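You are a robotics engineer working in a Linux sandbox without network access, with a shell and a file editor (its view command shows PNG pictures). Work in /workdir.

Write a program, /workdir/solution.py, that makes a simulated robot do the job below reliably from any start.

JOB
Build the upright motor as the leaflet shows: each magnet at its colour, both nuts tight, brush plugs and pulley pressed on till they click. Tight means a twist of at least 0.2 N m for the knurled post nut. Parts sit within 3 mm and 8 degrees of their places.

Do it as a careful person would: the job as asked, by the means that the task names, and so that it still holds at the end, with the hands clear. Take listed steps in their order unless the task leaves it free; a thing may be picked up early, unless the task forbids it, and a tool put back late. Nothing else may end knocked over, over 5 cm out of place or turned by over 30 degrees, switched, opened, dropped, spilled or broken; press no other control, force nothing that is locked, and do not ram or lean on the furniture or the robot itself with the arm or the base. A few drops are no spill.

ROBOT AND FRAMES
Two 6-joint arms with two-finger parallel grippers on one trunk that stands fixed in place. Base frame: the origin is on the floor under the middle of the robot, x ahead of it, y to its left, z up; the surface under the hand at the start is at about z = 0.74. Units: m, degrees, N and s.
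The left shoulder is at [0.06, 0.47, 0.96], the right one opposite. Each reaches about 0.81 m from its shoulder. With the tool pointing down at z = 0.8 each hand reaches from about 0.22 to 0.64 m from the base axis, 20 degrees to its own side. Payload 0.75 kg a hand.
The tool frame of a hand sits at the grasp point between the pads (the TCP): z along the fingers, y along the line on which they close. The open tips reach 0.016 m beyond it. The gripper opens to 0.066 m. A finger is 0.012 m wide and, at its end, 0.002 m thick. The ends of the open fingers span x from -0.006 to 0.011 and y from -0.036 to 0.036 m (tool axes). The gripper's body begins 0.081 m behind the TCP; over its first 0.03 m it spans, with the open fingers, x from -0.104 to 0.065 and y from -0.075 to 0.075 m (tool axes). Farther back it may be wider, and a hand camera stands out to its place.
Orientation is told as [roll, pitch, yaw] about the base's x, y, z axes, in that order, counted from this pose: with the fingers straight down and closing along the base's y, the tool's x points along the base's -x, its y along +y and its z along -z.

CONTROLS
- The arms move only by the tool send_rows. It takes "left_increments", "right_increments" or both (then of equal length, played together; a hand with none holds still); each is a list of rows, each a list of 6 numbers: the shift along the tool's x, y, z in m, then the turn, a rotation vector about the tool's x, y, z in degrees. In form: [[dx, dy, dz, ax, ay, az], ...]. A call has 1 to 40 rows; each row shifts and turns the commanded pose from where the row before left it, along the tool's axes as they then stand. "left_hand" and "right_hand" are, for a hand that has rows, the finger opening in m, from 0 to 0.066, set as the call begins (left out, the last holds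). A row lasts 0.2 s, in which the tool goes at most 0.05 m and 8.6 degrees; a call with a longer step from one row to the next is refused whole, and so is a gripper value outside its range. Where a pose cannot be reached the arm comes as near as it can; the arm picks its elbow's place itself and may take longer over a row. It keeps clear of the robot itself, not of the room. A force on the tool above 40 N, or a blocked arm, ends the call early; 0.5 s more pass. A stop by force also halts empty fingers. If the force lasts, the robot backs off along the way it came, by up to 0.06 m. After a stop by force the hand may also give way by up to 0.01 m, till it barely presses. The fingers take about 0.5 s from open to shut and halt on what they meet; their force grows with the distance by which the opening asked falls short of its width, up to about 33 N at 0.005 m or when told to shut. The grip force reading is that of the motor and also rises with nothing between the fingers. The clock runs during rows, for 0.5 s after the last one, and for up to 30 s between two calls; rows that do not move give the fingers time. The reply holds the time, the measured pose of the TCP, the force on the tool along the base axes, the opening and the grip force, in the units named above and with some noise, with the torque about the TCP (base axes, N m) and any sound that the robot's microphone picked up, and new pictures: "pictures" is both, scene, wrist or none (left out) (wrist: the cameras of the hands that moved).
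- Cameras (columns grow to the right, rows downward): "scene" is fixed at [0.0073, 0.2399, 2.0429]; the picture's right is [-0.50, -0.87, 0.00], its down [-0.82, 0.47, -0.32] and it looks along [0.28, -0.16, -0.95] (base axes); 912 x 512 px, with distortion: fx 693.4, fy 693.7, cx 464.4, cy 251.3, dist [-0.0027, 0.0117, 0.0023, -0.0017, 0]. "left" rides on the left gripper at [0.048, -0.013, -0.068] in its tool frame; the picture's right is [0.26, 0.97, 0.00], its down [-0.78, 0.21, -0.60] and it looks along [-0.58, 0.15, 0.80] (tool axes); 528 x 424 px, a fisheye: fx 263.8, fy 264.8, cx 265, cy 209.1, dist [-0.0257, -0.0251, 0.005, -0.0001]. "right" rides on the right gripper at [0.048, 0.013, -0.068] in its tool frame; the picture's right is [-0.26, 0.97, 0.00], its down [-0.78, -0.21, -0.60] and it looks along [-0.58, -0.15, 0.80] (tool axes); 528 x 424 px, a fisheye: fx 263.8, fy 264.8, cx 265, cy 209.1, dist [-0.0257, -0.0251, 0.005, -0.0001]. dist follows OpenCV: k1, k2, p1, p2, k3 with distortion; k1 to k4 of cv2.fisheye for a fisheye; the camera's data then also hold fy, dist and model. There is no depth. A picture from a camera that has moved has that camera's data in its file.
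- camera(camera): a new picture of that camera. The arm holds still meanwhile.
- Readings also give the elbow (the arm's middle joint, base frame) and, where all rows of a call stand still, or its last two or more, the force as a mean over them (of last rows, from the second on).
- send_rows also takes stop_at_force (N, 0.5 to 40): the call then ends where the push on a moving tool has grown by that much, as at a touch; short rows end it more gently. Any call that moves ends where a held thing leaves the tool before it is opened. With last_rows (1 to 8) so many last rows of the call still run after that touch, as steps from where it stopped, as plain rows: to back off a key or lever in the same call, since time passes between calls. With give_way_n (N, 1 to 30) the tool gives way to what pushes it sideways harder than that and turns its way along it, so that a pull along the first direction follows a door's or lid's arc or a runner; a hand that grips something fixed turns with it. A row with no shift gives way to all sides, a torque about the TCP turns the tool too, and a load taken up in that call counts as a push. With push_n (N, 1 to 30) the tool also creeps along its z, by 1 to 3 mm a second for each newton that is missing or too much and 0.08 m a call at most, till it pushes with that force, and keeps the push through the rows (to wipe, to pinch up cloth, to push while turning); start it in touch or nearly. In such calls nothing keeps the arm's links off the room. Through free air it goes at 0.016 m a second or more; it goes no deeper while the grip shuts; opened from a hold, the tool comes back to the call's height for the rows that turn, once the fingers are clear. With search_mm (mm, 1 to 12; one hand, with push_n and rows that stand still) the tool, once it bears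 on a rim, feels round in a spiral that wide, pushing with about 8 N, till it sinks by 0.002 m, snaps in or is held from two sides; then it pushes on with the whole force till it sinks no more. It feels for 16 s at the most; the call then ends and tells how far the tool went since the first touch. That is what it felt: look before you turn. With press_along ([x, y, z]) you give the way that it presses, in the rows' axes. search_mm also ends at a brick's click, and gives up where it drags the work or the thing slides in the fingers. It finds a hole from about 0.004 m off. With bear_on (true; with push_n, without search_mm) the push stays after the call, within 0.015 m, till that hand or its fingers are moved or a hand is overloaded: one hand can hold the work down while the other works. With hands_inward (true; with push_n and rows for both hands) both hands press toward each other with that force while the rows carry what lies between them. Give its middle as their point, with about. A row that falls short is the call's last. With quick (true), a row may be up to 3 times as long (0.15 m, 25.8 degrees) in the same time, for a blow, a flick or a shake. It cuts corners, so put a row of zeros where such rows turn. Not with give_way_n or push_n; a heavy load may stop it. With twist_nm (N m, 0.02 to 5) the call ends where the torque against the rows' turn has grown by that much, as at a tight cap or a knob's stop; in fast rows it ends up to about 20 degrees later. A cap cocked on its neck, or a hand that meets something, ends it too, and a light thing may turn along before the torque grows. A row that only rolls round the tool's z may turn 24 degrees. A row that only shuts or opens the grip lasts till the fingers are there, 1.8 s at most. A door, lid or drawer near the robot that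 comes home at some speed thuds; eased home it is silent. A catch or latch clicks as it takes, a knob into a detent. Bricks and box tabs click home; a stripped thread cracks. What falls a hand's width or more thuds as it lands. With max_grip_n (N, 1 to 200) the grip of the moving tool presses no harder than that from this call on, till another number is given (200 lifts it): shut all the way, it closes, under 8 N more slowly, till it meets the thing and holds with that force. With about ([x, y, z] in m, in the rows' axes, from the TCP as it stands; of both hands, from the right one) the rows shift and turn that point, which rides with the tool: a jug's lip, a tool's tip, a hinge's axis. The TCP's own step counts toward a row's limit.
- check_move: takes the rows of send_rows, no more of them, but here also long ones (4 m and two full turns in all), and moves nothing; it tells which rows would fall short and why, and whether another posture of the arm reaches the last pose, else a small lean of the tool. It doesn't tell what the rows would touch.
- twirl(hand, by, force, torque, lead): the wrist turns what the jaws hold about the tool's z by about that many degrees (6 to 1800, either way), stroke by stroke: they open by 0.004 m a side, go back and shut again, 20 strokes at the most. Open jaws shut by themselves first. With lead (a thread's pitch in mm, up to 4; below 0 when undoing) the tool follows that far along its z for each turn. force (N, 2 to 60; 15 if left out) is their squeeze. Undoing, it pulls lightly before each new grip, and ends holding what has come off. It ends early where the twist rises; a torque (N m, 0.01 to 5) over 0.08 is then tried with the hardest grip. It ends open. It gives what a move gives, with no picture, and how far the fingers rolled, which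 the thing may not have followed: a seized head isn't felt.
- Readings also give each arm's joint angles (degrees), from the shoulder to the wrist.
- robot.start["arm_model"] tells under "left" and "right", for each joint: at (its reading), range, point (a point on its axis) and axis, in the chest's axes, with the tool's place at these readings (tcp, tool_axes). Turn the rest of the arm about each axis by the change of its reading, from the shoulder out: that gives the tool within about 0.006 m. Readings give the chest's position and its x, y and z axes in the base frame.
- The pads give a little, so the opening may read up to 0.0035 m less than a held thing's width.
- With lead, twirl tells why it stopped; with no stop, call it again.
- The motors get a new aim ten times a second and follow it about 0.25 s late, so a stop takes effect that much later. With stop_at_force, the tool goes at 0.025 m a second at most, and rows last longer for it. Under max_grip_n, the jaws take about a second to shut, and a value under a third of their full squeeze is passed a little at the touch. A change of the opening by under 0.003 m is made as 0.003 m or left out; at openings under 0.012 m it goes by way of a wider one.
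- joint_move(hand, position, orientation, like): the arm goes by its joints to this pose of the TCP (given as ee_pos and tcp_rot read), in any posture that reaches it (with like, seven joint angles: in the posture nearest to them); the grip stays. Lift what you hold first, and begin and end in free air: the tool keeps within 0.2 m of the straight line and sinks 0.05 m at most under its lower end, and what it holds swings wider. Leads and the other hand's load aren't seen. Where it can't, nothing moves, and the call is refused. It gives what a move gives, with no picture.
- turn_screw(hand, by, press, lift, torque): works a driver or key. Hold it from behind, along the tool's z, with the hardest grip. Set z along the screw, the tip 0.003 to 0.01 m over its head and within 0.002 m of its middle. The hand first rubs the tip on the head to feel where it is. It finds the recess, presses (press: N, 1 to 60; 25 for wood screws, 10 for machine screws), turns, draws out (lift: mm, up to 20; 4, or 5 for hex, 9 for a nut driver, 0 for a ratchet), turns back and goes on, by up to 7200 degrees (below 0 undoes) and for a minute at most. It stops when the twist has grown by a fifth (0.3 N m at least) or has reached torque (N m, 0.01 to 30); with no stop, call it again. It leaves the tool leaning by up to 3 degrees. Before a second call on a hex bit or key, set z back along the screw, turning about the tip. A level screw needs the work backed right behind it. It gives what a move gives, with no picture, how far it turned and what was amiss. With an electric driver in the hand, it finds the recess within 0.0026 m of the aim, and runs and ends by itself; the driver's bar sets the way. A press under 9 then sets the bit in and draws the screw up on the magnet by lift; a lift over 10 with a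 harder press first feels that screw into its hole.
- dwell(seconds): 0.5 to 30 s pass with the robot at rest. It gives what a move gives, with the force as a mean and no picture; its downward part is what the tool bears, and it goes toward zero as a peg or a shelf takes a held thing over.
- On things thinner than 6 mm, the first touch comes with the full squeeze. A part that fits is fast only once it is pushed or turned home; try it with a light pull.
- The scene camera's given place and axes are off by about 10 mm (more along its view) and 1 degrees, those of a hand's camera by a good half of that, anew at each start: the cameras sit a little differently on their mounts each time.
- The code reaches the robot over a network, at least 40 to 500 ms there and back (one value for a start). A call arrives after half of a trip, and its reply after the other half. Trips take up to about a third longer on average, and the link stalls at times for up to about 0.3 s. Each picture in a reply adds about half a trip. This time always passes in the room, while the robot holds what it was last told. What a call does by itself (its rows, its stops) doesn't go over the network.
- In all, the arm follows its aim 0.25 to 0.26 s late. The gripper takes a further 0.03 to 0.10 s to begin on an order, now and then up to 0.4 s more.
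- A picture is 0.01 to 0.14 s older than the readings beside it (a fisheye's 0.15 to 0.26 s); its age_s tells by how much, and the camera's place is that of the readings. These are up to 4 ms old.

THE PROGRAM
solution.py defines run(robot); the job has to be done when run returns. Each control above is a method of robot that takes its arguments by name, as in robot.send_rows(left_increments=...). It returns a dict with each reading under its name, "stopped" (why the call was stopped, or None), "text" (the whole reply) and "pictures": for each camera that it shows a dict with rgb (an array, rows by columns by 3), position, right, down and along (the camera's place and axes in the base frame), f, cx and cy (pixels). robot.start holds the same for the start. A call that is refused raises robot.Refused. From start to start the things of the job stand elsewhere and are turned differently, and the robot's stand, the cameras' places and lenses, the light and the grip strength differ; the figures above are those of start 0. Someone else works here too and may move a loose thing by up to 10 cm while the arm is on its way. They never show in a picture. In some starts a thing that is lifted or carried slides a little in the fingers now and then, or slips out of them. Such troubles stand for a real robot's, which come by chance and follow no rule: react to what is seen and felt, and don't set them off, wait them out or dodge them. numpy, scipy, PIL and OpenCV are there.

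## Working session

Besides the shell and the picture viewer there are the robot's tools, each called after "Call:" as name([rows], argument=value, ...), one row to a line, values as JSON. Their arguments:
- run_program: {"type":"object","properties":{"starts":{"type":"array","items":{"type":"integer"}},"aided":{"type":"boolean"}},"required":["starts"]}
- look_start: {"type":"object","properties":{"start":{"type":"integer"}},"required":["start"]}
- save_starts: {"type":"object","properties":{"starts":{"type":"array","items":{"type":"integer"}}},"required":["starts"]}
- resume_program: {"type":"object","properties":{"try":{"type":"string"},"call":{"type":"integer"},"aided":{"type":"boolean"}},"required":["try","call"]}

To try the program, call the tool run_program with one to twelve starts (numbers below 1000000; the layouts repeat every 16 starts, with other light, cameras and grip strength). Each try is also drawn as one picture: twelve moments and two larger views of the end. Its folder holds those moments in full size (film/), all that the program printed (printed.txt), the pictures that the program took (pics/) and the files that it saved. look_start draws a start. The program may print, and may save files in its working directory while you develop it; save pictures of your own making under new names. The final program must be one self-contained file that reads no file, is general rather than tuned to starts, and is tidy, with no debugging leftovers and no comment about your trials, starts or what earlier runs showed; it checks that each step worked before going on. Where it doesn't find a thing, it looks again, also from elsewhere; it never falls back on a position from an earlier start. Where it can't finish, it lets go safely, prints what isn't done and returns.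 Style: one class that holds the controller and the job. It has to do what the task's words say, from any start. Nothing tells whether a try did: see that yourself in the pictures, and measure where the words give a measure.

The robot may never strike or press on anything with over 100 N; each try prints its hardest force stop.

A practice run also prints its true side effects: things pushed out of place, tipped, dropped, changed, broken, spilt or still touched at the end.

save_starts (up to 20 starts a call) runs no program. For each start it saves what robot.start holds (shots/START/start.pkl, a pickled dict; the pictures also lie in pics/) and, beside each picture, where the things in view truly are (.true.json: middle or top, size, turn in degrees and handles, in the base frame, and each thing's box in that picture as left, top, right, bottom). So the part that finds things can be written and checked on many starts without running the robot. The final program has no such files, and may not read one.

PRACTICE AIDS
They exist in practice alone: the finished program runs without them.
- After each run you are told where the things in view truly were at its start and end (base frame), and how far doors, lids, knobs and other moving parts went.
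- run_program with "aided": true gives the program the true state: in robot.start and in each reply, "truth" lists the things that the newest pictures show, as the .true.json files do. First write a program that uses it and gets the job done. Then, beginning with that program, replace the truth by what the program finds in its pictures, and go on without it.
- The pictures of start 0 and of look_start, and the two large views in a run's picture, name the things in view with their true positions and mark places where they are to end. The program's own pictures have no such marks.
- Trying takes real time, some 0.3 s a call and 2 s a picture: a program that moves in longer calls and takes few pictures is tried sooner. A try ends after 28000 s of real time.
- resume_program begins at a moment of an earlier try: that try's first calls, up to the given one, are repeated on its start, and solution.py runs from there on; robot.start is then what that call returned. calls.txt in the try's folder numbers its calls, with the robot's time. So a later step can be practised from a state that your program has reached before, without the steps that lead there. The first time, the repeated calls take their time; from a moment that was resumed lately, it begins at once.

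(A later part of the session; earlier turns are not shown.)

```bash
cd /workdir && cat src/f_seeing.py; cat src/d_parts.py; cat dev/wrapper.py dev/strip.py dev/drops.py build
```

```text
    # ---------------------------------------------------------- finding things

    def debug(self, *a): pass

    def note_sighting(self, view, found):
        """Adds a fit of the motor if it is sound, then solves for the foot's place and for both arms' joint offsets."""
        self.sightings.pop((view.hand, *view.angles), None)
        if found.support < 0.7 - 0.08 * self.parts['ring'].fitted or found.seen < 60:
            return False
        self.sightings[(view.hand, *view.angles)] = invert(view.camera) @ found.pose, min(found.seen / 250, 1)

        def unpack(x):
            return shift(*x[:3]) @ turn('z', x[3]), {'left': x[4:10], 'right': x[10:]}

        def errors(x):
            foot, offsets = unpack(x)
            terms = [(x[2] - TABLE_HEIGHT) / 1.5, x[4:10] / JOINT_OFFSET_SPREAD, x[10:] / JOINT_OFFSET_SPREAD]
            for (hand, *q), (seen, weight) in self.sightings.items():
                arm = self.arms[hand]
                error = to_six(invert(foot) @ forward(arm.shoulder, q + offsets[hand]) @ arm.mount @ seen)
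                terms.append(weight * error / [0.5, 0.5, 0.5, 0.25, 0.25, 0.2])
            return np.hstack(terms)

        start = np.r_[found.pose[:3, 3], heading(found.pose[:2, 0]), self.arms['left'].offsets, self.arms['right'].offsets]
        foot, offsets = unpack(least_squares(errors, start, loss='soft_l1', f_scale=2).x)
        self.move_motor(foot)
        self.table = foot[2, 3]
        for hand in HANDS:
            self.arms[hand].offsets = offsets[hand]
        return True

    def move_motor(self, foot):
        for part in self.parts.values():
            if part.fitted:
                part.pose = foot @ invert(self.foot) @ part.pose
        self.foot = foot

    def find_foot(self, hand):
        middle = np.array([430, 0]) if self.foot is None else self.foot[:2, 3]
        body, others = self.motor()
        riders = [(rider, invert(self.foot) @ pose) for rider, pose in others if length(pose[:2, 3] - middle) < 50]
        for offset in ((0, 0), (0, 130), (0, -130), (-100, 0), (100, 0)):
            view = self.look_at(hand, middle + offset, 290)
            found = spot_motor(view, body, self.table, riders)
            if self.foot is not None:
                found = max(found, fit_motor(view, body, self.foot, 8, others), key=lambda fitted: fitted.support)
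            self.debug('spot', None, FOOT, found, hand)
            if self.note_sighting(view, found):
                return view
        raise RuntimeError('the motor foot is nowhere to be seen')

    def sight_motor(self, view, doubt):
        body, others = self.motor()
        found = fit_motor(self.situate(view), body, self.foot, doubt, others)
        self.debug('calibrate', None, FOOT, found, to_six(invert(self.foot) @ found.pose))
        return self.note_sighting(view, found)

    def survey(self, hand):
        """Pictures of this arm's side of the table. Those that show the foot tell how far the joints lie from their readings."""
        round_foot = [((0, 0), 235, 0, 35, 50), ((0, 0), 235, 0, 35, -50), ((0, 0), 240, -20, 45, 0), ((0, 0), 240, 20, 25, 0)]
        veer = (0, 25, -25)[self.surveys % 3]
        round_table = [((x, HANDS[hand] * y), 250, 0, 17 + x // 20, veer)
                       for x, y in ((140, 60), (-140, 30), (-150, 130), (-140, 230), (0, 230), (140, 220))]
        views = [self.find_foot(hand)]
        for offset, *stance in round_foot + round_table:
            views.append(self.look_at(hand, self.foot[:2, 3] + offset, *stance))
            if not self.sight_motor(views[-1], 8) and len(views) < 6:
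                self.sight_motor(views[-1], 18)
        if sum(self.sight_motor(view, 6) for view in views) < 5:
            raise RuntimeError('the motor foot is not seen in one place from all sides')
        return views

    def get_bearings(self):
        """Calibrates both arms and finds all loose parts."""
        loose = [part for part in self.parts.values() if not part.fitted]
        for part in loose:
            part.pose = part.last_seen = None
        self.oriented, self.sightings = False, {}
        views = self.survey('right') + self.survey('left')
        self.spot_parts([self.situate(view) for view in views], loose, self.foot[:2, 3] + [15, 15], (230, 315))
        self.oriented, self.surveys = True, self.surveys + 1
        if self.area is None:
            places = [pose[:2, 3] for _, pose in self.scenery()]
            self.area = Delaunay(np.vstack([places, self.foot[:2, 3] + lattice((100, 150), (100, 150))]))

    def spot_parts(self, views, parts, middle, span):
        """Finds loose parts within a span round a place: the large ones first, and each in its usual rest first."""
        corner, size = middle - span, (2 * np.array(span) / CELL).astype(int)
        plan_at = cache(lambda height: edge_plan(views, corner, size, self.table + height))
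        for usual, part in product((True, False), sorted(parts, key=lambda part: -len(part.kind.skin))):
            kind, others = part.kind, self.scenery()
            rests = kind.rests[:1] + [shift(z=kind.sunk)] * bool(kind.sunk) if usual else kind.rests[1:]
            if part.pose is not None or not rests:
                continue
            free = np.ones(size, np.float32)
            for body, pose in others:
                if body is not BLOCK.body:
                    cells = ((apply(pose, skin_of(body))[:, :2] - corner) / CELL).astype(np.int32)
                    cv2.fillConvexPoly(free, cv2.convexHull(cells[:, ::-1].copy()), 0)
            found = max((examine(views, kind, shift(*corner, self.table) @ pose, others)
                         for rest in rests for pose in likely_places(plan_at, free, kind, rest)), key=lambda rated: rated.merit)
            self.debug('spotted', None, None, found, (part.name, found.merit, apply(invert(self.foot) @ found.pose, kind.middle), tilt(found.pose)))
            if found.merit > 0.48:
                part.pose = found.pose

    def lose(self, part, near, how):
        part.pose, part.last_seen, part.fitted = None, near, False
        raise RuntimeError(f'the {part.name} {how}')

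    def find(self, part):
        """Makes sure that the foot and this part are known, and looks for what has gone astray."""
        for lost in self.parts.values():
            if self.oriented and lost.last_seen is not None:
                hand, near, lost.last_seen = self.nearer_hand(lost.last_seen), lost.last_seen[:2, 3], None
                views = [self.look_at(hand, near + offset, 225, slant=20)
                         for offset in ((50, 60), (50, -60), (-60, -60), (-60, 60))]
                self.spot_parts(views, [lost], near, (150, 150))
        if part.pose is None or not self.oriented:
            self.get_bearings()
        if part.pose is None:
            raise RuntimeError(f'the {part.name} is nowhere to be seen')

    # ---------------------------------------------------------- measuring from near by

    def refit_loose(self, part, view, doubt):
        """Fits a loose part that lies within so many mm of where it was last seen."""
        others, middle = self.scenery(part), shift(*apply(part.pose, part.kind.middle))
        yaws = (0,) if turns_freely(part.kind, part.pose) else range(-9, 10, 3)
        poses = [middle @ turn('z', yaw) @ invert(middle) @ part.pose for yaw in yaws]
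        poses = search(view, part.kind.body, poses, lattice((doubt, doubt, 0), (doubt / 10, doubt / 10, 1)), 1.2, others)
        return fit_resting([view], part.kind, poses[:3], others, 1.0)

    def confirm(self, part, view, doubt):
        """Measures a loose part anew. Seen from low down, a small shift is rather put down to the table's height."""
        found = self.refit_loose(part, view, doubt)
        self.debug('rest', view, part.kind.body, found, (part.name, to_six(invert(part.pose) @ found.pose)))
        if found.support < 0.55:
            self.lose(part, part.pose, 'is not where it was')
        before, now = (apply(pose, part.kind.middle) for pose in (part.pose, found.pose))
        sight = now - view.camera[:3, 3]
        trust = sight / np.square([doubt / 4, doubt / 4, 0.7])
        part.pose = shift(*sight * (trust @ (before - now)) / (trust @ sight)) @ found.pose

    def confirm_neighbours(self, part, view):
        """Checks that the loose things in plain sight round a part have not been moved."""
        for other in self.parts.values():
            if other is not part and other.pose is not None and not other.fitted:
                skin = apply(other.pose, other.kind.skin)
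                if length(skin.mean(0) - view.camera[:3, 3]) < 260 and in_sight(view, skin, self.scenery(other)).mean() > 0.8:
                    found = self.refit_loose(other, view, 6)
                    self.debug('neighbour', None, None, found, other.name)
                    if found.support < 0.35:
                        self.lose(other, other.pose, 'is not where it was')

    def fit_held(self, hand, view, loosened):
        """Fits the part between the fingers, in which it only turns when it has been loosened.

        The picture tells little of its distance, so that is kept unless the part has slid up or down.
        """
        part, expected, others = self.arms[hand].held, self.carried(hand), self.scenery()
        body, pivot = part.kind.body, self.tool(hand) @ shift(*FINGERTIP) @ turn('y', heading(SIGHT[::-2]))
        angles, play = (range(-18, 19, 3), 2) if loosened else ((0,), 0.05)

        def change(found):
            return to_six(invert(pivot) @ found.pose @ invert(expected) @ pivot)

        def merit(found):
            return found.seen * (found.support - 0.3 - length(change(found) * [1, 2, 1, 0.5, 0.5, 0.5]) / 90)

        poses = [pivot @ turn('y', angle) @ invert(pivot) @ expected for angle in angles]
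        poses = search(view, body, poses, lattice((5, 2, 8), (0.5, 0.5, 1)) @ pivot[:3, :3].T, 1.0, others)
        found = max((fit([view], body, pose, [1.5, 0.5, 1.5, play + 0.3, play, play + 0.5], others, frame=pivot)
                     for pose in (expected, *poses[:5])), key=merit)
        moved, up = change(found)[:3] - [0, 0, part.illusion], pivot[2, :3]
        trust = up / np.square([0.4, 2, max(0.8, 42 / np.ptp(part.kind.skin[:, 0]))])
        slide, noise = trust @ moved / (trust @ up), max(2.2, 3.5 / np.sqrt(trust @ up))
        slide *= slide < -noise or loosened and slide > noise
        if found.seen:
            ray = visible_edges(view, body, found.pose, others)[0].mean(0) - view.camera[:3, 3]
            found.pose = shift(*ray * (slide * up[2] - change(found)[2]) / (ray @ pivot[:3, 2])) @ found.pose
        found.illusion = np.clip(part.illusion + 0.5 * (moved[2] - slide * up[2]), -2, 2)
        self.debug('held', view, body, found, (change(found), 'loose', moved, 'slide', slide, loosened))
        return found

    def refit_held(self, hand, view):
        """Measures how the part sits between the fingers, and tells whether it could be made out."""
        part = self.arms[hand].held
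        found = self.fit_held(hand, view, part.struck)
        if found.support < 0.65 and not part.struck:
            turned = self.fit_held(hand, view, True)
            found = turned if turned.support > found.support + 0.12 else found
        if found.support > 0.45:
            part.grip, part.illusion = invert(found.pose) @ self.tool(hand), found.illusion
        view.obstacles.append((part.kind.body, self.carried(hand)))
        return found.support > 0.45

    def refit_motor(self, view):
        """Measures the foot anew, and takes the fitted parts along with it."""
        body, others = self.motor()
        level = shift(*self.foot[:2, 3], self.table) @ turn('z', heading(self.foot[:2, 0]))
        for doubt, yaws in ((4, (0,)), (12, range(-4, 5, 2)), (24, range(-15, 16, 3))):
            shifts = lattice((doubt, doubt, 0), (doubt / 16, doubt / 16, 1))
            pose = search(view, body, [level @ turn('z', yaw) for yaw in yaws], shifts, 1.2, others)[0]
            found = fit([view], body, pose, [2, 2, 0.3, 0.05, 0.05, 1], others)
            self.debug('foot', view if found.support < 0.7 else None, body, found, to_six(invert(self.foot) @ found.pose))
            if found.seen < 50:
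                return
            if found.support > 0.6:
                self.move_motor(found.pose)
                return
        if found.support < 0.45 and found.seen > 100:
            self.oriented = False
            raise RuntimeError('the motor foot is not where it was')

    def refit_host(self, part, view):
        """Measures how a fitted part lies within its play."""
        seat, others = self.foot @ part.seat, self.scenery(part)
        play, lean = (0.2, 0.5 if self.parts['bridge'].fitted else 3) if part.kind is ARMATURE else (1, 0)
        poses = [seat @ from_six([0, 0, 0, *angles]) for angles in lattice((lean, lean, 0), (1, 1, 1))]
        poses = search(view, part.kind.body, poses, lattice((2 * play, 2 * play, 0), (0.4, 0.4, 1)), 1.0, others)
        spread = [play, play, 0.3, lean + 0.05, lean + 0.05, 1 if part.kind is BRIDGE else 0.01]
        found = best_fit([view], part.kind.body, [part.pose, *poses[:3]], spread, others, prior=seat)
        self.debug('host', view, part.kind.body, found, (part.name, to_six(invert(seat) @ found.pose)))
        if found.support > 0.6 and found.seen > 40:
            part.pose = found.pose

    def gap_under(self, part, view):
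        """Measures how far above its seat a part stands in the motor; infinite if it is not seen there."""
        self.refit_motor(view)
        seat, others = self.foot @ part.seat, self.scenery(part)
        poses = [search(view, part.kind.body, [shift(z=z) @ seat], lattice((2, 2, 1), (0.5, 0.5, 1)), 1.0, others)[0]
                 for z in (0, 3, 6, 9)]
        spread = [0.4, 0.4, 3, 2, 2, 0.01 if part.kind.spins is ALL_ROUND else 4]
        found = best_fit([view], part.kind.body, poses, spread, others, prior=seat)
        self.debug('placed', view, part.kind.body, found, to_six(invert(seat) @ found.pose))
        if found.support < 0.62 or found.seen < 20 or not lines_up(part.kind, seat, found.pose):
            return np.inf
        part.pose = found.pose
        return found.pose[2, 3] - seat[2, 3]

    def check_seated(self, hand, part, proud):
        """Checks from where the hand is, and if need be from elsewhere, that a part is down on its seat."""
        gap = self.gap_under(part, self.look(hand))
        for bearing in (-15, 20):
            if gap > proud + 2.6:
                gap = min(gap, self.gap_under(part, self.look_at(hand, self.foot[:2, 3], 215, bearing, 40)))
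        if gap == np.inf:
            self.lose(part, self.foot, 'is not on its seat')
        if gap > proud + 2.6:
            part.fitted = False
            raise RuntimeError(f'the {part.name} stands {gap:.0f} mm above its seat')

# ------------------------------------------------------------------ the parts
# A part's frame has its origin under its middle and z upward as it sits in the motor.

ALL_ROUND, TWO_WAYS = range(0, 360, 15), (0, 180)
UPRIGHT = np.eye(4)
MAGNET_CHORD = 13.4


def on_side(height, middle, way=90):
    return shift(z=height) @ turn('y', way) @ shift(z=-middle)


def upside_down(height):
    return shift(z=height) @ turn('x', 180)


def is_lying(pose):
    return abs(pose[2, 2]) < 0.7


def kind_of(body, colour, width, hold, rests, spins=ALL_ROUND, bearings=(0,), raised=3, spare_holds=(), skews=(0,),
            flips=False, sunk=0, entry=UPRIGHT, drift=0, proud=0, fastening=None):
    """Describes a kind of part.

    colour: in logs against the table. width, hold, bearings: the span, the point and the directions that the
    fingertips take; on a lying part the point is raised. spare_holds: other widths and points that will do to move it
    about, each with the angle by which it swings round as the fingers shut. skews: sideways leans of the hand for that.
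    rests: its poses on the table, the usual one first. spins, flips: the turns that change nothing.
    sunk: its height when it stands in the parts block. entry: how it is tilted on its way in.
    drift: how far it is led past its seat, along its x, so that a wall guides it. proud: how far it stands above its seat until it is fastened.
    """
    skin = skin_of(body)
    return Record(body=body, skin=skin, colour=colour, width=width, hold=np.array(hold, float), rests=rests, spins=spins,
                  bearings=bearings, raised=raised, spare_holds=spare_holds, skews=skews, flips=flips, sunk=sunk,
                  entry=entry, drift=drift, proud=proud, fastening=fastening, middle=(skin.min(0) + skin.max(0)) / 2)


def magnet(colour):
    """A magnet's origin lies between its lower tips. It goes in with its lower end first along the ring's wall."""
    on_its_back = shift(0, -4, 25.1) @ turn('x', 12) @ on_side(-MAGNET_CHORD, 19.3)
    return kind_of([prism(25.1, 0, 38.6, at=(-MAGNET_CHORD, 0), bore=19.75, arc=(-47.2, 47.2), vivid=True)], colour, 36.8,
                   (3.7, 0, 31), [shift(-5.9), on_its_back, on_side(0, 19.3, -90)], (0,), TWO_WAYS,
                   skews=(0, 10, -10), flips=True, entry=turn('y', -13), drift=5)


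RING = kind_of([prism(28.6, 0.4, 31, bore=25.65, edges='bottom sides', step=2),
                prism(28.05, 31, 32.4, bore=25.65, edges='top', step=2)],
               (-0.46, -0.46, -0.47), 58, (0, 0, 16), [UPRIGHT, on_side(29, 16)], flips=True)
RED_MAGNET, BLUE_MAGNET = magnet((-0.35, -0.95, -1.0)), magnet((-0.9, -0.74, -0.37))
ARMATURE = kind_of([prism(2, 0, 12.8, edges='sides'), prism(17.8, 12.8, 41.3), prism(18, 44.1, 51.2),
                    prism(4.4, 51.2, 51.7, edges='top'), prism(2.9, 51.2, 85, edges='top sides', step=1),
                    prism(1.9, 85, 96.5, edges='sides', step=1), prism(1.05, 96.5, 98, edges='top')],
                   (-0.4, -0.55, -0.62), 36, (0, 0, 42.5), [UPRIGHT, on_side(18, 45)], sunk=9.2)
COLLAR = kind_of([prism(7.3, 0, 8.2, bore=3.5, step=1)], (0.13, 0.18, 0.29), 15, (0, 0, 1.7), [UPRIGHT, on_side(7.4, 3.9)],
                 flips=True)
BRIDGE = kind_of([prism(8, 0, 8, half=(58, 14), step=2,
                        holes=[(0, 0, 3.6), (14.5, 0, 3.1), (-14.5, 0, 3.1), (POST_Y, 0, 3.7), (-POST_Y, 0, 3.7)])],
                 (-0.36, -0.72, -0.77), 28, (0, 0, 1.7), [UPRIGHT], TWO_WAYS,
                 spare_holds=[(28, (side * x, 0, 1.7), swing) for side in (1, -1) for x, swing in ((22, 0), (45, 0), (48, 10), (48, -10))],
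                 skews=(0, 4, -4, 7, -7, 10, -10))
NUT = kind_of([prism(6, 0, 3.2, edges=''), prism(12.1, 3.2, 13, bore=3.15, step=1)], (0.1, 0.11, 0), 24.2, (0, 0, 3.8),
              [UPRIGHT, on_side(12.1, 8), upside_down(13)], proud=5.5, fastening='screw')
PLUG = kind_of([prism(1.3, 0, 2, edges='bottom', step=1), prism(2.55, 2, 17.2, edges='sides', step=1),
                prism(6.4, 17.2, 29.8, edges='bottom sides', step=1), prism(5.9, 29.8, 30.3, edges='top', step=1),
                prism(3.15, 30.3, 31, edges='top', step=1)],
               (-0.87, -0.88, -0.87), 13, (0, 0, 20), [on_side(6.4, 15.5), upside_down(31)], raised=5,
               spare_holds=[(5.1, (0, 0, 9), 0)], sunk=5.3, proud=1.3, fastening='press')
PULLEY = kind_of([prism(14.1, 0.4, 2.4, edges='bottom sides', step=1.2), prism(11, 2.4, 9.6, edges=''),
                  prism(14.1, 9.6, 11.3, edges='bottom sides', step=1.2), prism(13.5, 11.3, 12, bore=2.7, edges='top', step=1.2)],
                 (0.14, 0.04, -0.6), 28, (0, 0, 1.7), [UPRIGHT, on_side(14.1, 6)], raised=4.3, flips=True, proud=1,
                 fastening='press')
BLOCK = kind_of([prism(0, 0, 22, half=(25, 62), step=3, holes=[(0, 33, 5.5), (0, -13.5, 3.2), (0, -46, 3.2)])],
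                (0.01, -0.1, -0.28), 50, (0, 0, 11), [UPRIGHT], (0,))

FINGERTIP, TOE = np.array([3.3, 0, 16]), np.array([7.0, 0, 16])
SIGHT = np.array([-0.47, 0, 0.88])  # from the hand's camera to the fingertips
KEY_TOP, BRIDGE_TOP, SHOULDER, SHAFT_TOP = 22.6, 83.0, 99.5, 112.5


def mouth_at(height, play, host=None, aside=0):
    """An opening that a part's lower end has to find: on a fitted host or on the foot, best met aside of its middle."""
    return Record(height=height, play=play, host=host, aside=aside)


# The leaflet's steps: name, kind, seat on the foot, and the mouths on the way down.
MAGNET_MOUTHS = [mouth_at(45.8, 2.2, 'ring', aside=-2)]
STEPS = (
    ('ring', RING, shift(z=13.8), [mouth_at(KEY_TOP, 1.3)]),
    ('red magnet', RED_MAGNET, turn('z', 90) @ shift(MAGNET_CHORD, 0, 16.4), MAGNET_MOUTHS),
    ('blue magnet', BLUE_MAGNET, turn('z', -90) @ shift(MAGNET_CHORD, 0, 16.4), MAGNET_MOUTHS),
    ('armature', ARMATURE, shift(z=14.5), [mouth_at(42.4, 2.0), mouth_at(23, 0.9)]),
    ('collar', COLLAR, shift(z=66.3), [mouth_at(SHAFT_TOP, 2.0, 'armature'), mouth_at(SHOULDER, 0.9, 'armature')]),
    ('bridge', BRIDGE, shift(z=75) @ turn('z', 90),
     [mouth_at(SHAFT_TOP, 2.0, 'armature'), mouth_at(SHOULDER, 1.1), mouth_at(STUD_TOP, 0.9)]),
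    ('left nut', NUT, shift(0, POST_Y, BRIDGE_TOP), [mouth_at(STUD_TOP, 0.9)]),
    ('right nut', NUT, shift(0, -POST_Y, BRIDGE_TOP), [mouth_at(STUD_TOP, 0.9)]),
    ('left plug', PLUG, shift(0, 14.5, 66.4), [mouth_at(BRIDGE_TOP, 0.8, 'bridge')]),
    ('right plug', PLUG, shift(0, -14.5, 66.4), [mouth_at(BRIDGE_TOP, 0.8, 'bridge')]),
    ('pulley', PULLEY, shift(z=SHOULDER), [mouth_at(SHAFT_TOP, 1.0, 'armature')]))


def turns_freely(kind, pose):
    return kind.spins is ALL_ROUND and not is_lying(pose)


def lines_up(kind, seat, pose, lenience=1.0):
    """Whether a pose lies straight over a seat."""
    off = to_six(invert(seat) @ pose)
    spin = 0 if kind.spins is ALL_ROUND else off[5]
    return length(off[:2]) < 2.6 * lenience and np.hypot(length(off[3:5]), spin) < 7 * lenience


def carries_for(kind, toppled):
    """The ways to hold a part: hand, tool pose in the part's frame, width, and whether that will do to put it in.

    A lying part is taken with the fingertips past its widest line.
    """
    holds = [(kind.width, kind.hold + [0, 0, kind.raised * toppled], 0), *kind.spare_holds]
    leans = [side * lean for side in (1, -1) for lean in (35, 40, 45, 50, *range(60, 141, 10))] if toppled else range(-55, 56, 5)
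    for hand, lean, bearing, hold, skew in product(HANDS, leans, kind.bearings, holds, kind.skews):
        width, at, swing = hold[0], shift(*hold[1]), hold[2]
        depth = 2.2 + 2.8 * np.sin(np.radians(lean)) ** 8 if toppled else 0
        grip = at @ turn('z', bearing + swing) @ turn('x', skew) @ turn('y', -lean) @ POINTING_DOWN @ shift(*[0, 0, depth] - FINGERTIP)
        yield Record(hand=hand, grip=grip, width=width, swing=at @ turn('z', swing) @ invert(at), clumsy=1 + abs(swing) / 3,
                     exact=hold is holds[0] and not skew and (toppled or abs(lean) <= 40))


def equivalents(kind, poses, skews=(0,)):
    """For each of the poses, all those that look the same and can be gripped as well."""
    lying = is_lying(poses[0])
    spins = np.add.outer(TWO_WAYS, skews).ravel() if lying and kind.spins is ALL_ROUND else kind.spins
    flips = [UPRIGHT, upside_down(2 * kind.middle[2])] if lying and kind.flips else [UPRIGHT]
    return np.array(poses)[:, None] @ np.array([turn('z', spin) @ flip for spin in spins for flip in flips])


def clearance(body, pose, cloud):
    """About how far a body of convex solids stays from a cloud of points."""
    local = apply(invert(pose), cloud[length(cloud - pose[:3, 3]) < 200])
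    return min((local @ solid.planes[:, :3].T + solid.planes[:, 3]).max(1).min(initial=50) for solid in body)


def fit_resting(views, kind, poses, others, unevenness=0.3):
    """Fits a part that rests on the table, starting from each of the poses."""
    frame = shift(*apply(poses[0], kind.middle))
    spread = [2, 2, unevenness, 0.02, 0.02, 0.01 if turns_freely(kind, poses[0]) else 4]
    return best_fit(views, kind.body, poses, spread, others, frame=frame)


def likely_places(plan_at, free, kind, rest):
    """The poses of a resting part, from the plans' corner, at which its edges match best."""
    yaws = (0,) if turns_freely(kind, rest) else range(0, 180 if kind.spins is TWO_WAYS else 360, 6)
    scores, ways = np.zeros(free.shape, np.float32), np.zeros(free.shape)
    for yaw in yaws:
        score = match_on_plan(plan_at, kind.body, turn('z', yaw) @ rest) * free
        ways[score > scores], scores = yaw, np.maximum(scores, score)
    for _ in range(5):
        i, j = np.unravel_index(scores.argmax(), scores.shape)
        cv2.circle(scores, (int(j), int(i)), 8, 0, -1)
        yield shift(CELL * i, CELL * j) @ turn('z', ways[i, j]) @ rest


def examine(views, kind, pose, others):
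    """Fits a resting part in the views that show it best, and rates it by its edges and its colour."""
    def clearness(view):
        return in_sight(view, apply(pose, kind.skin[::5]), others).mean() ** 2 / length(view.camera[:3, 3] - pose[:3, 3])

    views = sorted(views, key=clearness)[-4:]
    found = fit_resting(views, kind, [pose], others)
    tints = [colour for colour in (tint(view, kind.body, found.pose, others) for view in views) if colour is not None]
    off = np.median(tints, 0) - kind.colour if tints else np.full(3, 9.0)
    found.merit = found.support * found.seen / (found.seen + 8) - (length(off - off.mean()) ** 2 + off.mean() ** 2 / 2)
    return found


import sys, traceback
sys.path.insert(0, '/workdir/dev')
from rig import Logged, instrument
import motor


def run(robot):
    R = Logged(robot)
    try:
        b = motor.MotorBuilder(R)
        instrument(b, R)
        b.build()
        print('time', R.log[-1]['r']['time_s'], 'calls', len(R.log))
    except Exception:
        traceback.print_exc(file=sys.stdout)
    finally:
        R.save()
"""dev/motor.py -> final.py without the debug hooks"""
import re, ast
s=open('/workdir/dev/motor.py').read()
s=s.replace("    def debug(self, *a): pass\n\n","")
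s=''.join(l for l in s.splitlines(True) if not l.strip().startswith('self.debug('))
assert 'debug' not in s
ast.parse(s); open('/workdir/dev/final.py','w').write(s.rstrip()+'\n'); print(len(s.splitlines()),'lines; longest',max(map(len,s.splitlines())))
import sys, traceback
sys.path.insert(0, '/workdir/dev')
from rig import Logged, instrument, np
import motor as m

NAMES = ['ring', 'red magnet', 'blue magnet', 'armature']
def run(robot):
    R = Logged(robot)
    try:
        b = m.MotorBuilder(R); instrument(b, R); dropped = set(); pick = b.pick
        def dropping_pick(part, plan):
            pick(part, plan)
            if part.name not in dropped:
                dropped.add(part.name); b.lift(plan.hand, 45); b.debug('DROP', None, None, None, part.name)
                b.send(plan.hand, [m.joints(b.arms[plan.hand].shoulder, m.shift(z=15) @ b.arms[plan.hand].command)], opening=part.width + 3)
                b.squeeze(plan.hand, 0)
        b.pick = dropping_pick
        put = b.put_in; ok = True
        for name in NAMES:
            part = b.parts[name]
            if not b.install(part): print(name, 'FAILED'); part.fitted = False
            else: b.debug('DONE', None, None, None, name)
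        print('time', R.log[-1]['r']['time_s'], 'calls', len(R.log))
    except Exception:
        traceback.print_exc(file=sys.stdout)
    finally:
        R.save()
#!/bin/bash
cd /workdir; cat src/[a-z]_*.py > dev/motor.py
```

```bash
cd /workdir && ./build && time ./py dev/fake.py 6 2>&1 | tail -15; cp dev/wrapper.py solution.py; cat dev/rig.py | head -110
```

```text
The motor is built.
time 946.2000000000021 calls 388
calls 387 time 946 /tmp/tmp0_i2mtvv
"""dev harness: logs calls, checkpoints the builder"""
import pickle, numpy as np, time, os, cv2, glob
cv2.setNumThreads(1)
np.set_printoptions(precision=2, suppress=True, linewidth=200)
class Logged:
    base=0
    def __init__(s, robot):
        s._r=robot; s.start=robot.start; s.Refused=robot.Refused; s.log=[dict(name='start',kw={},r=robot.start,tag='')]; s.tag=''
    def __getattr__(s,name):
        def f(**kw):
            r=getattr(s._r,name)(**kw); s.log.append(dict(name=name,kw=kw,r=r,tag=s.tag)); return r
        return f
    def save(s): pickle.dump(s.log,open('log.pkl','wb'))
def truth(r,name): return [t for t in r.get('truth',[]) if name in t['name']]
def true_pose(t):
    """pose of a part (my frames) from a truth entry"""
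    import motor as m
    c=np.array(t['centre'])*1e3; n=t['name']; yaw=t['yaw']; h=t['size'][2]*1e3
    if 'foot' in n or 'block' in n: yaw+=90
    if 'plug' in n and c[2]<750: return m.shift(*c)@m.turn('z',yaw)@m.turn('y',-90)@m.shift(z=-15.5)
    if 'plug' in n: h=31
    M=m.shift(*c)@m.turn('z',yaw)@m.shift(z=-h/2)
    return M@m.shift(-5.9) if 'magnet' in n else M
def layout(s):
    import json
    d={}
    for f in glob.glob(f'/workdir/shots/{s%16}/pics/*.true.json'):
        for t in json.load(open(f))['things']:
            if 'centre' in t and 'size' in t: d[(t['name'],tuple(t['centre']))]=t
    return list(d.values())
def true_poses(things,correct=np.eye(4)):
    import motor as m
    out={}
    for name in [s[0] for s in m.STEPS]+['parts block']:
        key={'ring':'yoke ring','left nut':'nut','right nut':'nut','left plug':'brush plug','right plug':'brush plug'}.get(name,name)
        T=sorted([t for t in things if key in t['name']],key=lambda t:-t['centre'][1])
        if T: out[name]=correct@true_pose(T[-1] if 'right' in name else T[0])
    return out
def fill(b,things,correct=np.eye(4)):
    import motor as m
    for k,v in true_poses(things,correct).items(): b.parts[k].pose=v
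    b.area=m.Delaunay(np.vstack([[pose[:2,3] for _,pose in b.scenery()],b.foot[:2,3]+m.lattice((100,150),(100,150))]))
def overlay(view,body,pose,others=(),out=420,half=None):
    import motor as m
    _,uv,_,_=m.visible_edges(view,body,pose,others)
    if not len(uv): uv=np.array([[264.,212]]); half=200
    c=(uv.min(0)+uv.max(0))/2; half=half or (uv.max(0)-uv.min(0)).max()/2+14; s=out/2/half
    im=cv2.warpAffine(view.lens['rgb'][:,:,::-1],np.array([[-s,0,out/2+s*c[0]],[0,-s,out/2+s*c[1]]]),(out,out),flags=cv2.INTER_CUBIC)
    im=(255*(im/255.)**.75).astype(np.uint8)
    for u in uv: cv2.circle(im,tuple(int(v) for v in (out/2-(u-c)*s)*4),3,(0,255,0),-1,cv2.LINE_8,2)
    return im
KINDS='RING RED_MAGNET BLUE_MAGNET ARMATURE COLLAR BRIDGE NUT PLUG PULLEY BLOCK'.split()
def instrument(b,R,folder='dbg'):
    os.makedirs(folder,exist_ok=True); out=open('debug.txt','a')
    def debug(tag,view,body,found,info=None):
        n=len(R.log)-1+R.base; line=f"{n} {tag} "+(f"sup {found.support:.2f} n {found.seen:.0f} " if found is not None else '')+(' '.join(str(x if isinstance(x,(str,list,bool)) else np.round(x,2)) for x in info) if isinstance(info,tuple) else str(info))
        if tag=='DONE':
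            line+=f" t={b.reply['time_s']:.0f} "+str([(t['name'][:9],(np.array(t['centre'])*1e3).round().astype(int).tolist(),t['yaw'],t.get('tilt')) for t in [t for l in R.log if l['r'].get('pictures') for t in [l['r'].get('truth',[])]][-1] if (info.split()[-1] in t['name'] or 'foot' in t['name']) and 'centre' in t and 'size' in t])
        out.write(line+'\n'); out.flush()
        if tag in('DONE','MISHAP','route'): checkpoint(b,R,f'{n:04d}')
        if view is not None:
            im=overlay(view,body,found.pose); cv2.putText(im,f'{n} {tag} {found.support:.2f}',(4,14),0,.5,(0,0,255),1); cv2.imwrite(f"{folder}/{n:04d}_{tag.replace(' ','_')}.jpg",im)
    b.debug=debug; record_cases(b,R)
def record_cases(b,R):
    os.makedirs('cases',exist_ok=True)
    def wrap(name):
        old=getattr(b,name)
        def f(*a):
            checkpoint(b,R,f"cases/{len(R.log)-1+R.base:04d}_{name}_{a[0] if isinstance(a[0],str) else getattr(a[0],'name','')}".replace(' ','-')); return old(*a)
        setattr(b,name,f)
    for name in 'confirm refit_held refit_motor refit_host gap_under'.split(): wrap(name)
def checkpoint(b,R,name):
    d={k:v for k,v in b.__dict__.items() if k not in('robot','debug','reply') and not callable(v)}
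    import sys; m=sys.modules[type(b).__module__]
    kinds={id(getattr(m,k)):k for k in KINDS}
    class P(pickle.Pickler):
        def persistent_id(s,o): return kinds.get(id(o))
    with open(f'{name}.pkl' if '/' in name else f'ck_{name}.pkl','wb') as f: P(f).dump((d,len(R.log)-1+R.base))
def restore(b,R,path):
    import motor as m
    class U(pickle.Unpickler):
        def persistent_load(s,k): return getattr(m,k.upper(),None)
    d,R.base=U(open(path,'rb')).load(); b.__dict__.update(d); b.robot=R; b.reply=R.start
    if isinstance(b.sightings,list): b.sightings={(h,*q):(s,1) for h,q,s in b.sightings}
    names=[s[0] for s in m.STEPS]; last=max([i for i,n in enumerate(names) if b.parts[n].fitted or any(a.held is b.parts[n] for a in b.arms.values())],default=-1)
    for i,n in enumerate(names+['parts block']):
        if not hasattr(b.parts[n],'done'): b.parts[n].done=i<last
        if not hasattr(b.parts[n],'failures'): b.parts[n].failures=[]
def notes(r): return [l for l in r['text'].split('\n') if not l.startswith(('left_','right_','chest','left joints','right joints'))]
def all_truth(log):
    d={}
    for l in log:
        for t in l['r'].get('truth',[]):
            if 'centre' in t and 'size' in t: d.setdefault((t['name'],tuple(np.round(t['centre'],2))),t)
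    return list(d.values())
def resume(robot,run,n):
    """builder as it stood after call n of an earlier try (held/fitted state is that of the last checkpoint)"""
    import motor as m, dims
    L=dims.log_of(run); b=dims.builder(run,n); n0=b.robot.base; R=Logged(robot); R.base=n
    for l in L[n0+1:n+1]:
        b.reply=l['r']
        for h in m.HANDS:
            if h+'_increments' in l['kw']:
                a=b.arms[h]; a.parked=False
                for row in l['kw'][h+'_increments']: a.command=a.command@m.from_six(np.array(row)*[1e3,1e3,1e3,1,1,1])
                if l['r']['stopped']: a.command=b.reading(h)
    b.robot=R; b.reply=robot.start; instrument(b,R); return b,R
def seen_truth(b,*names): return [(t['name'][:4],(np.array(t['centre'])*1e3).round().astype(int).tolist(),t['yaw']) for t in b.reply.get('truth',[]) if any(n in t['name'] for n in names) and 'centre' in t and t['centre'][2]>.77]
real	0m12.494s
user	0m11.920s
sys	0m0.286s
```

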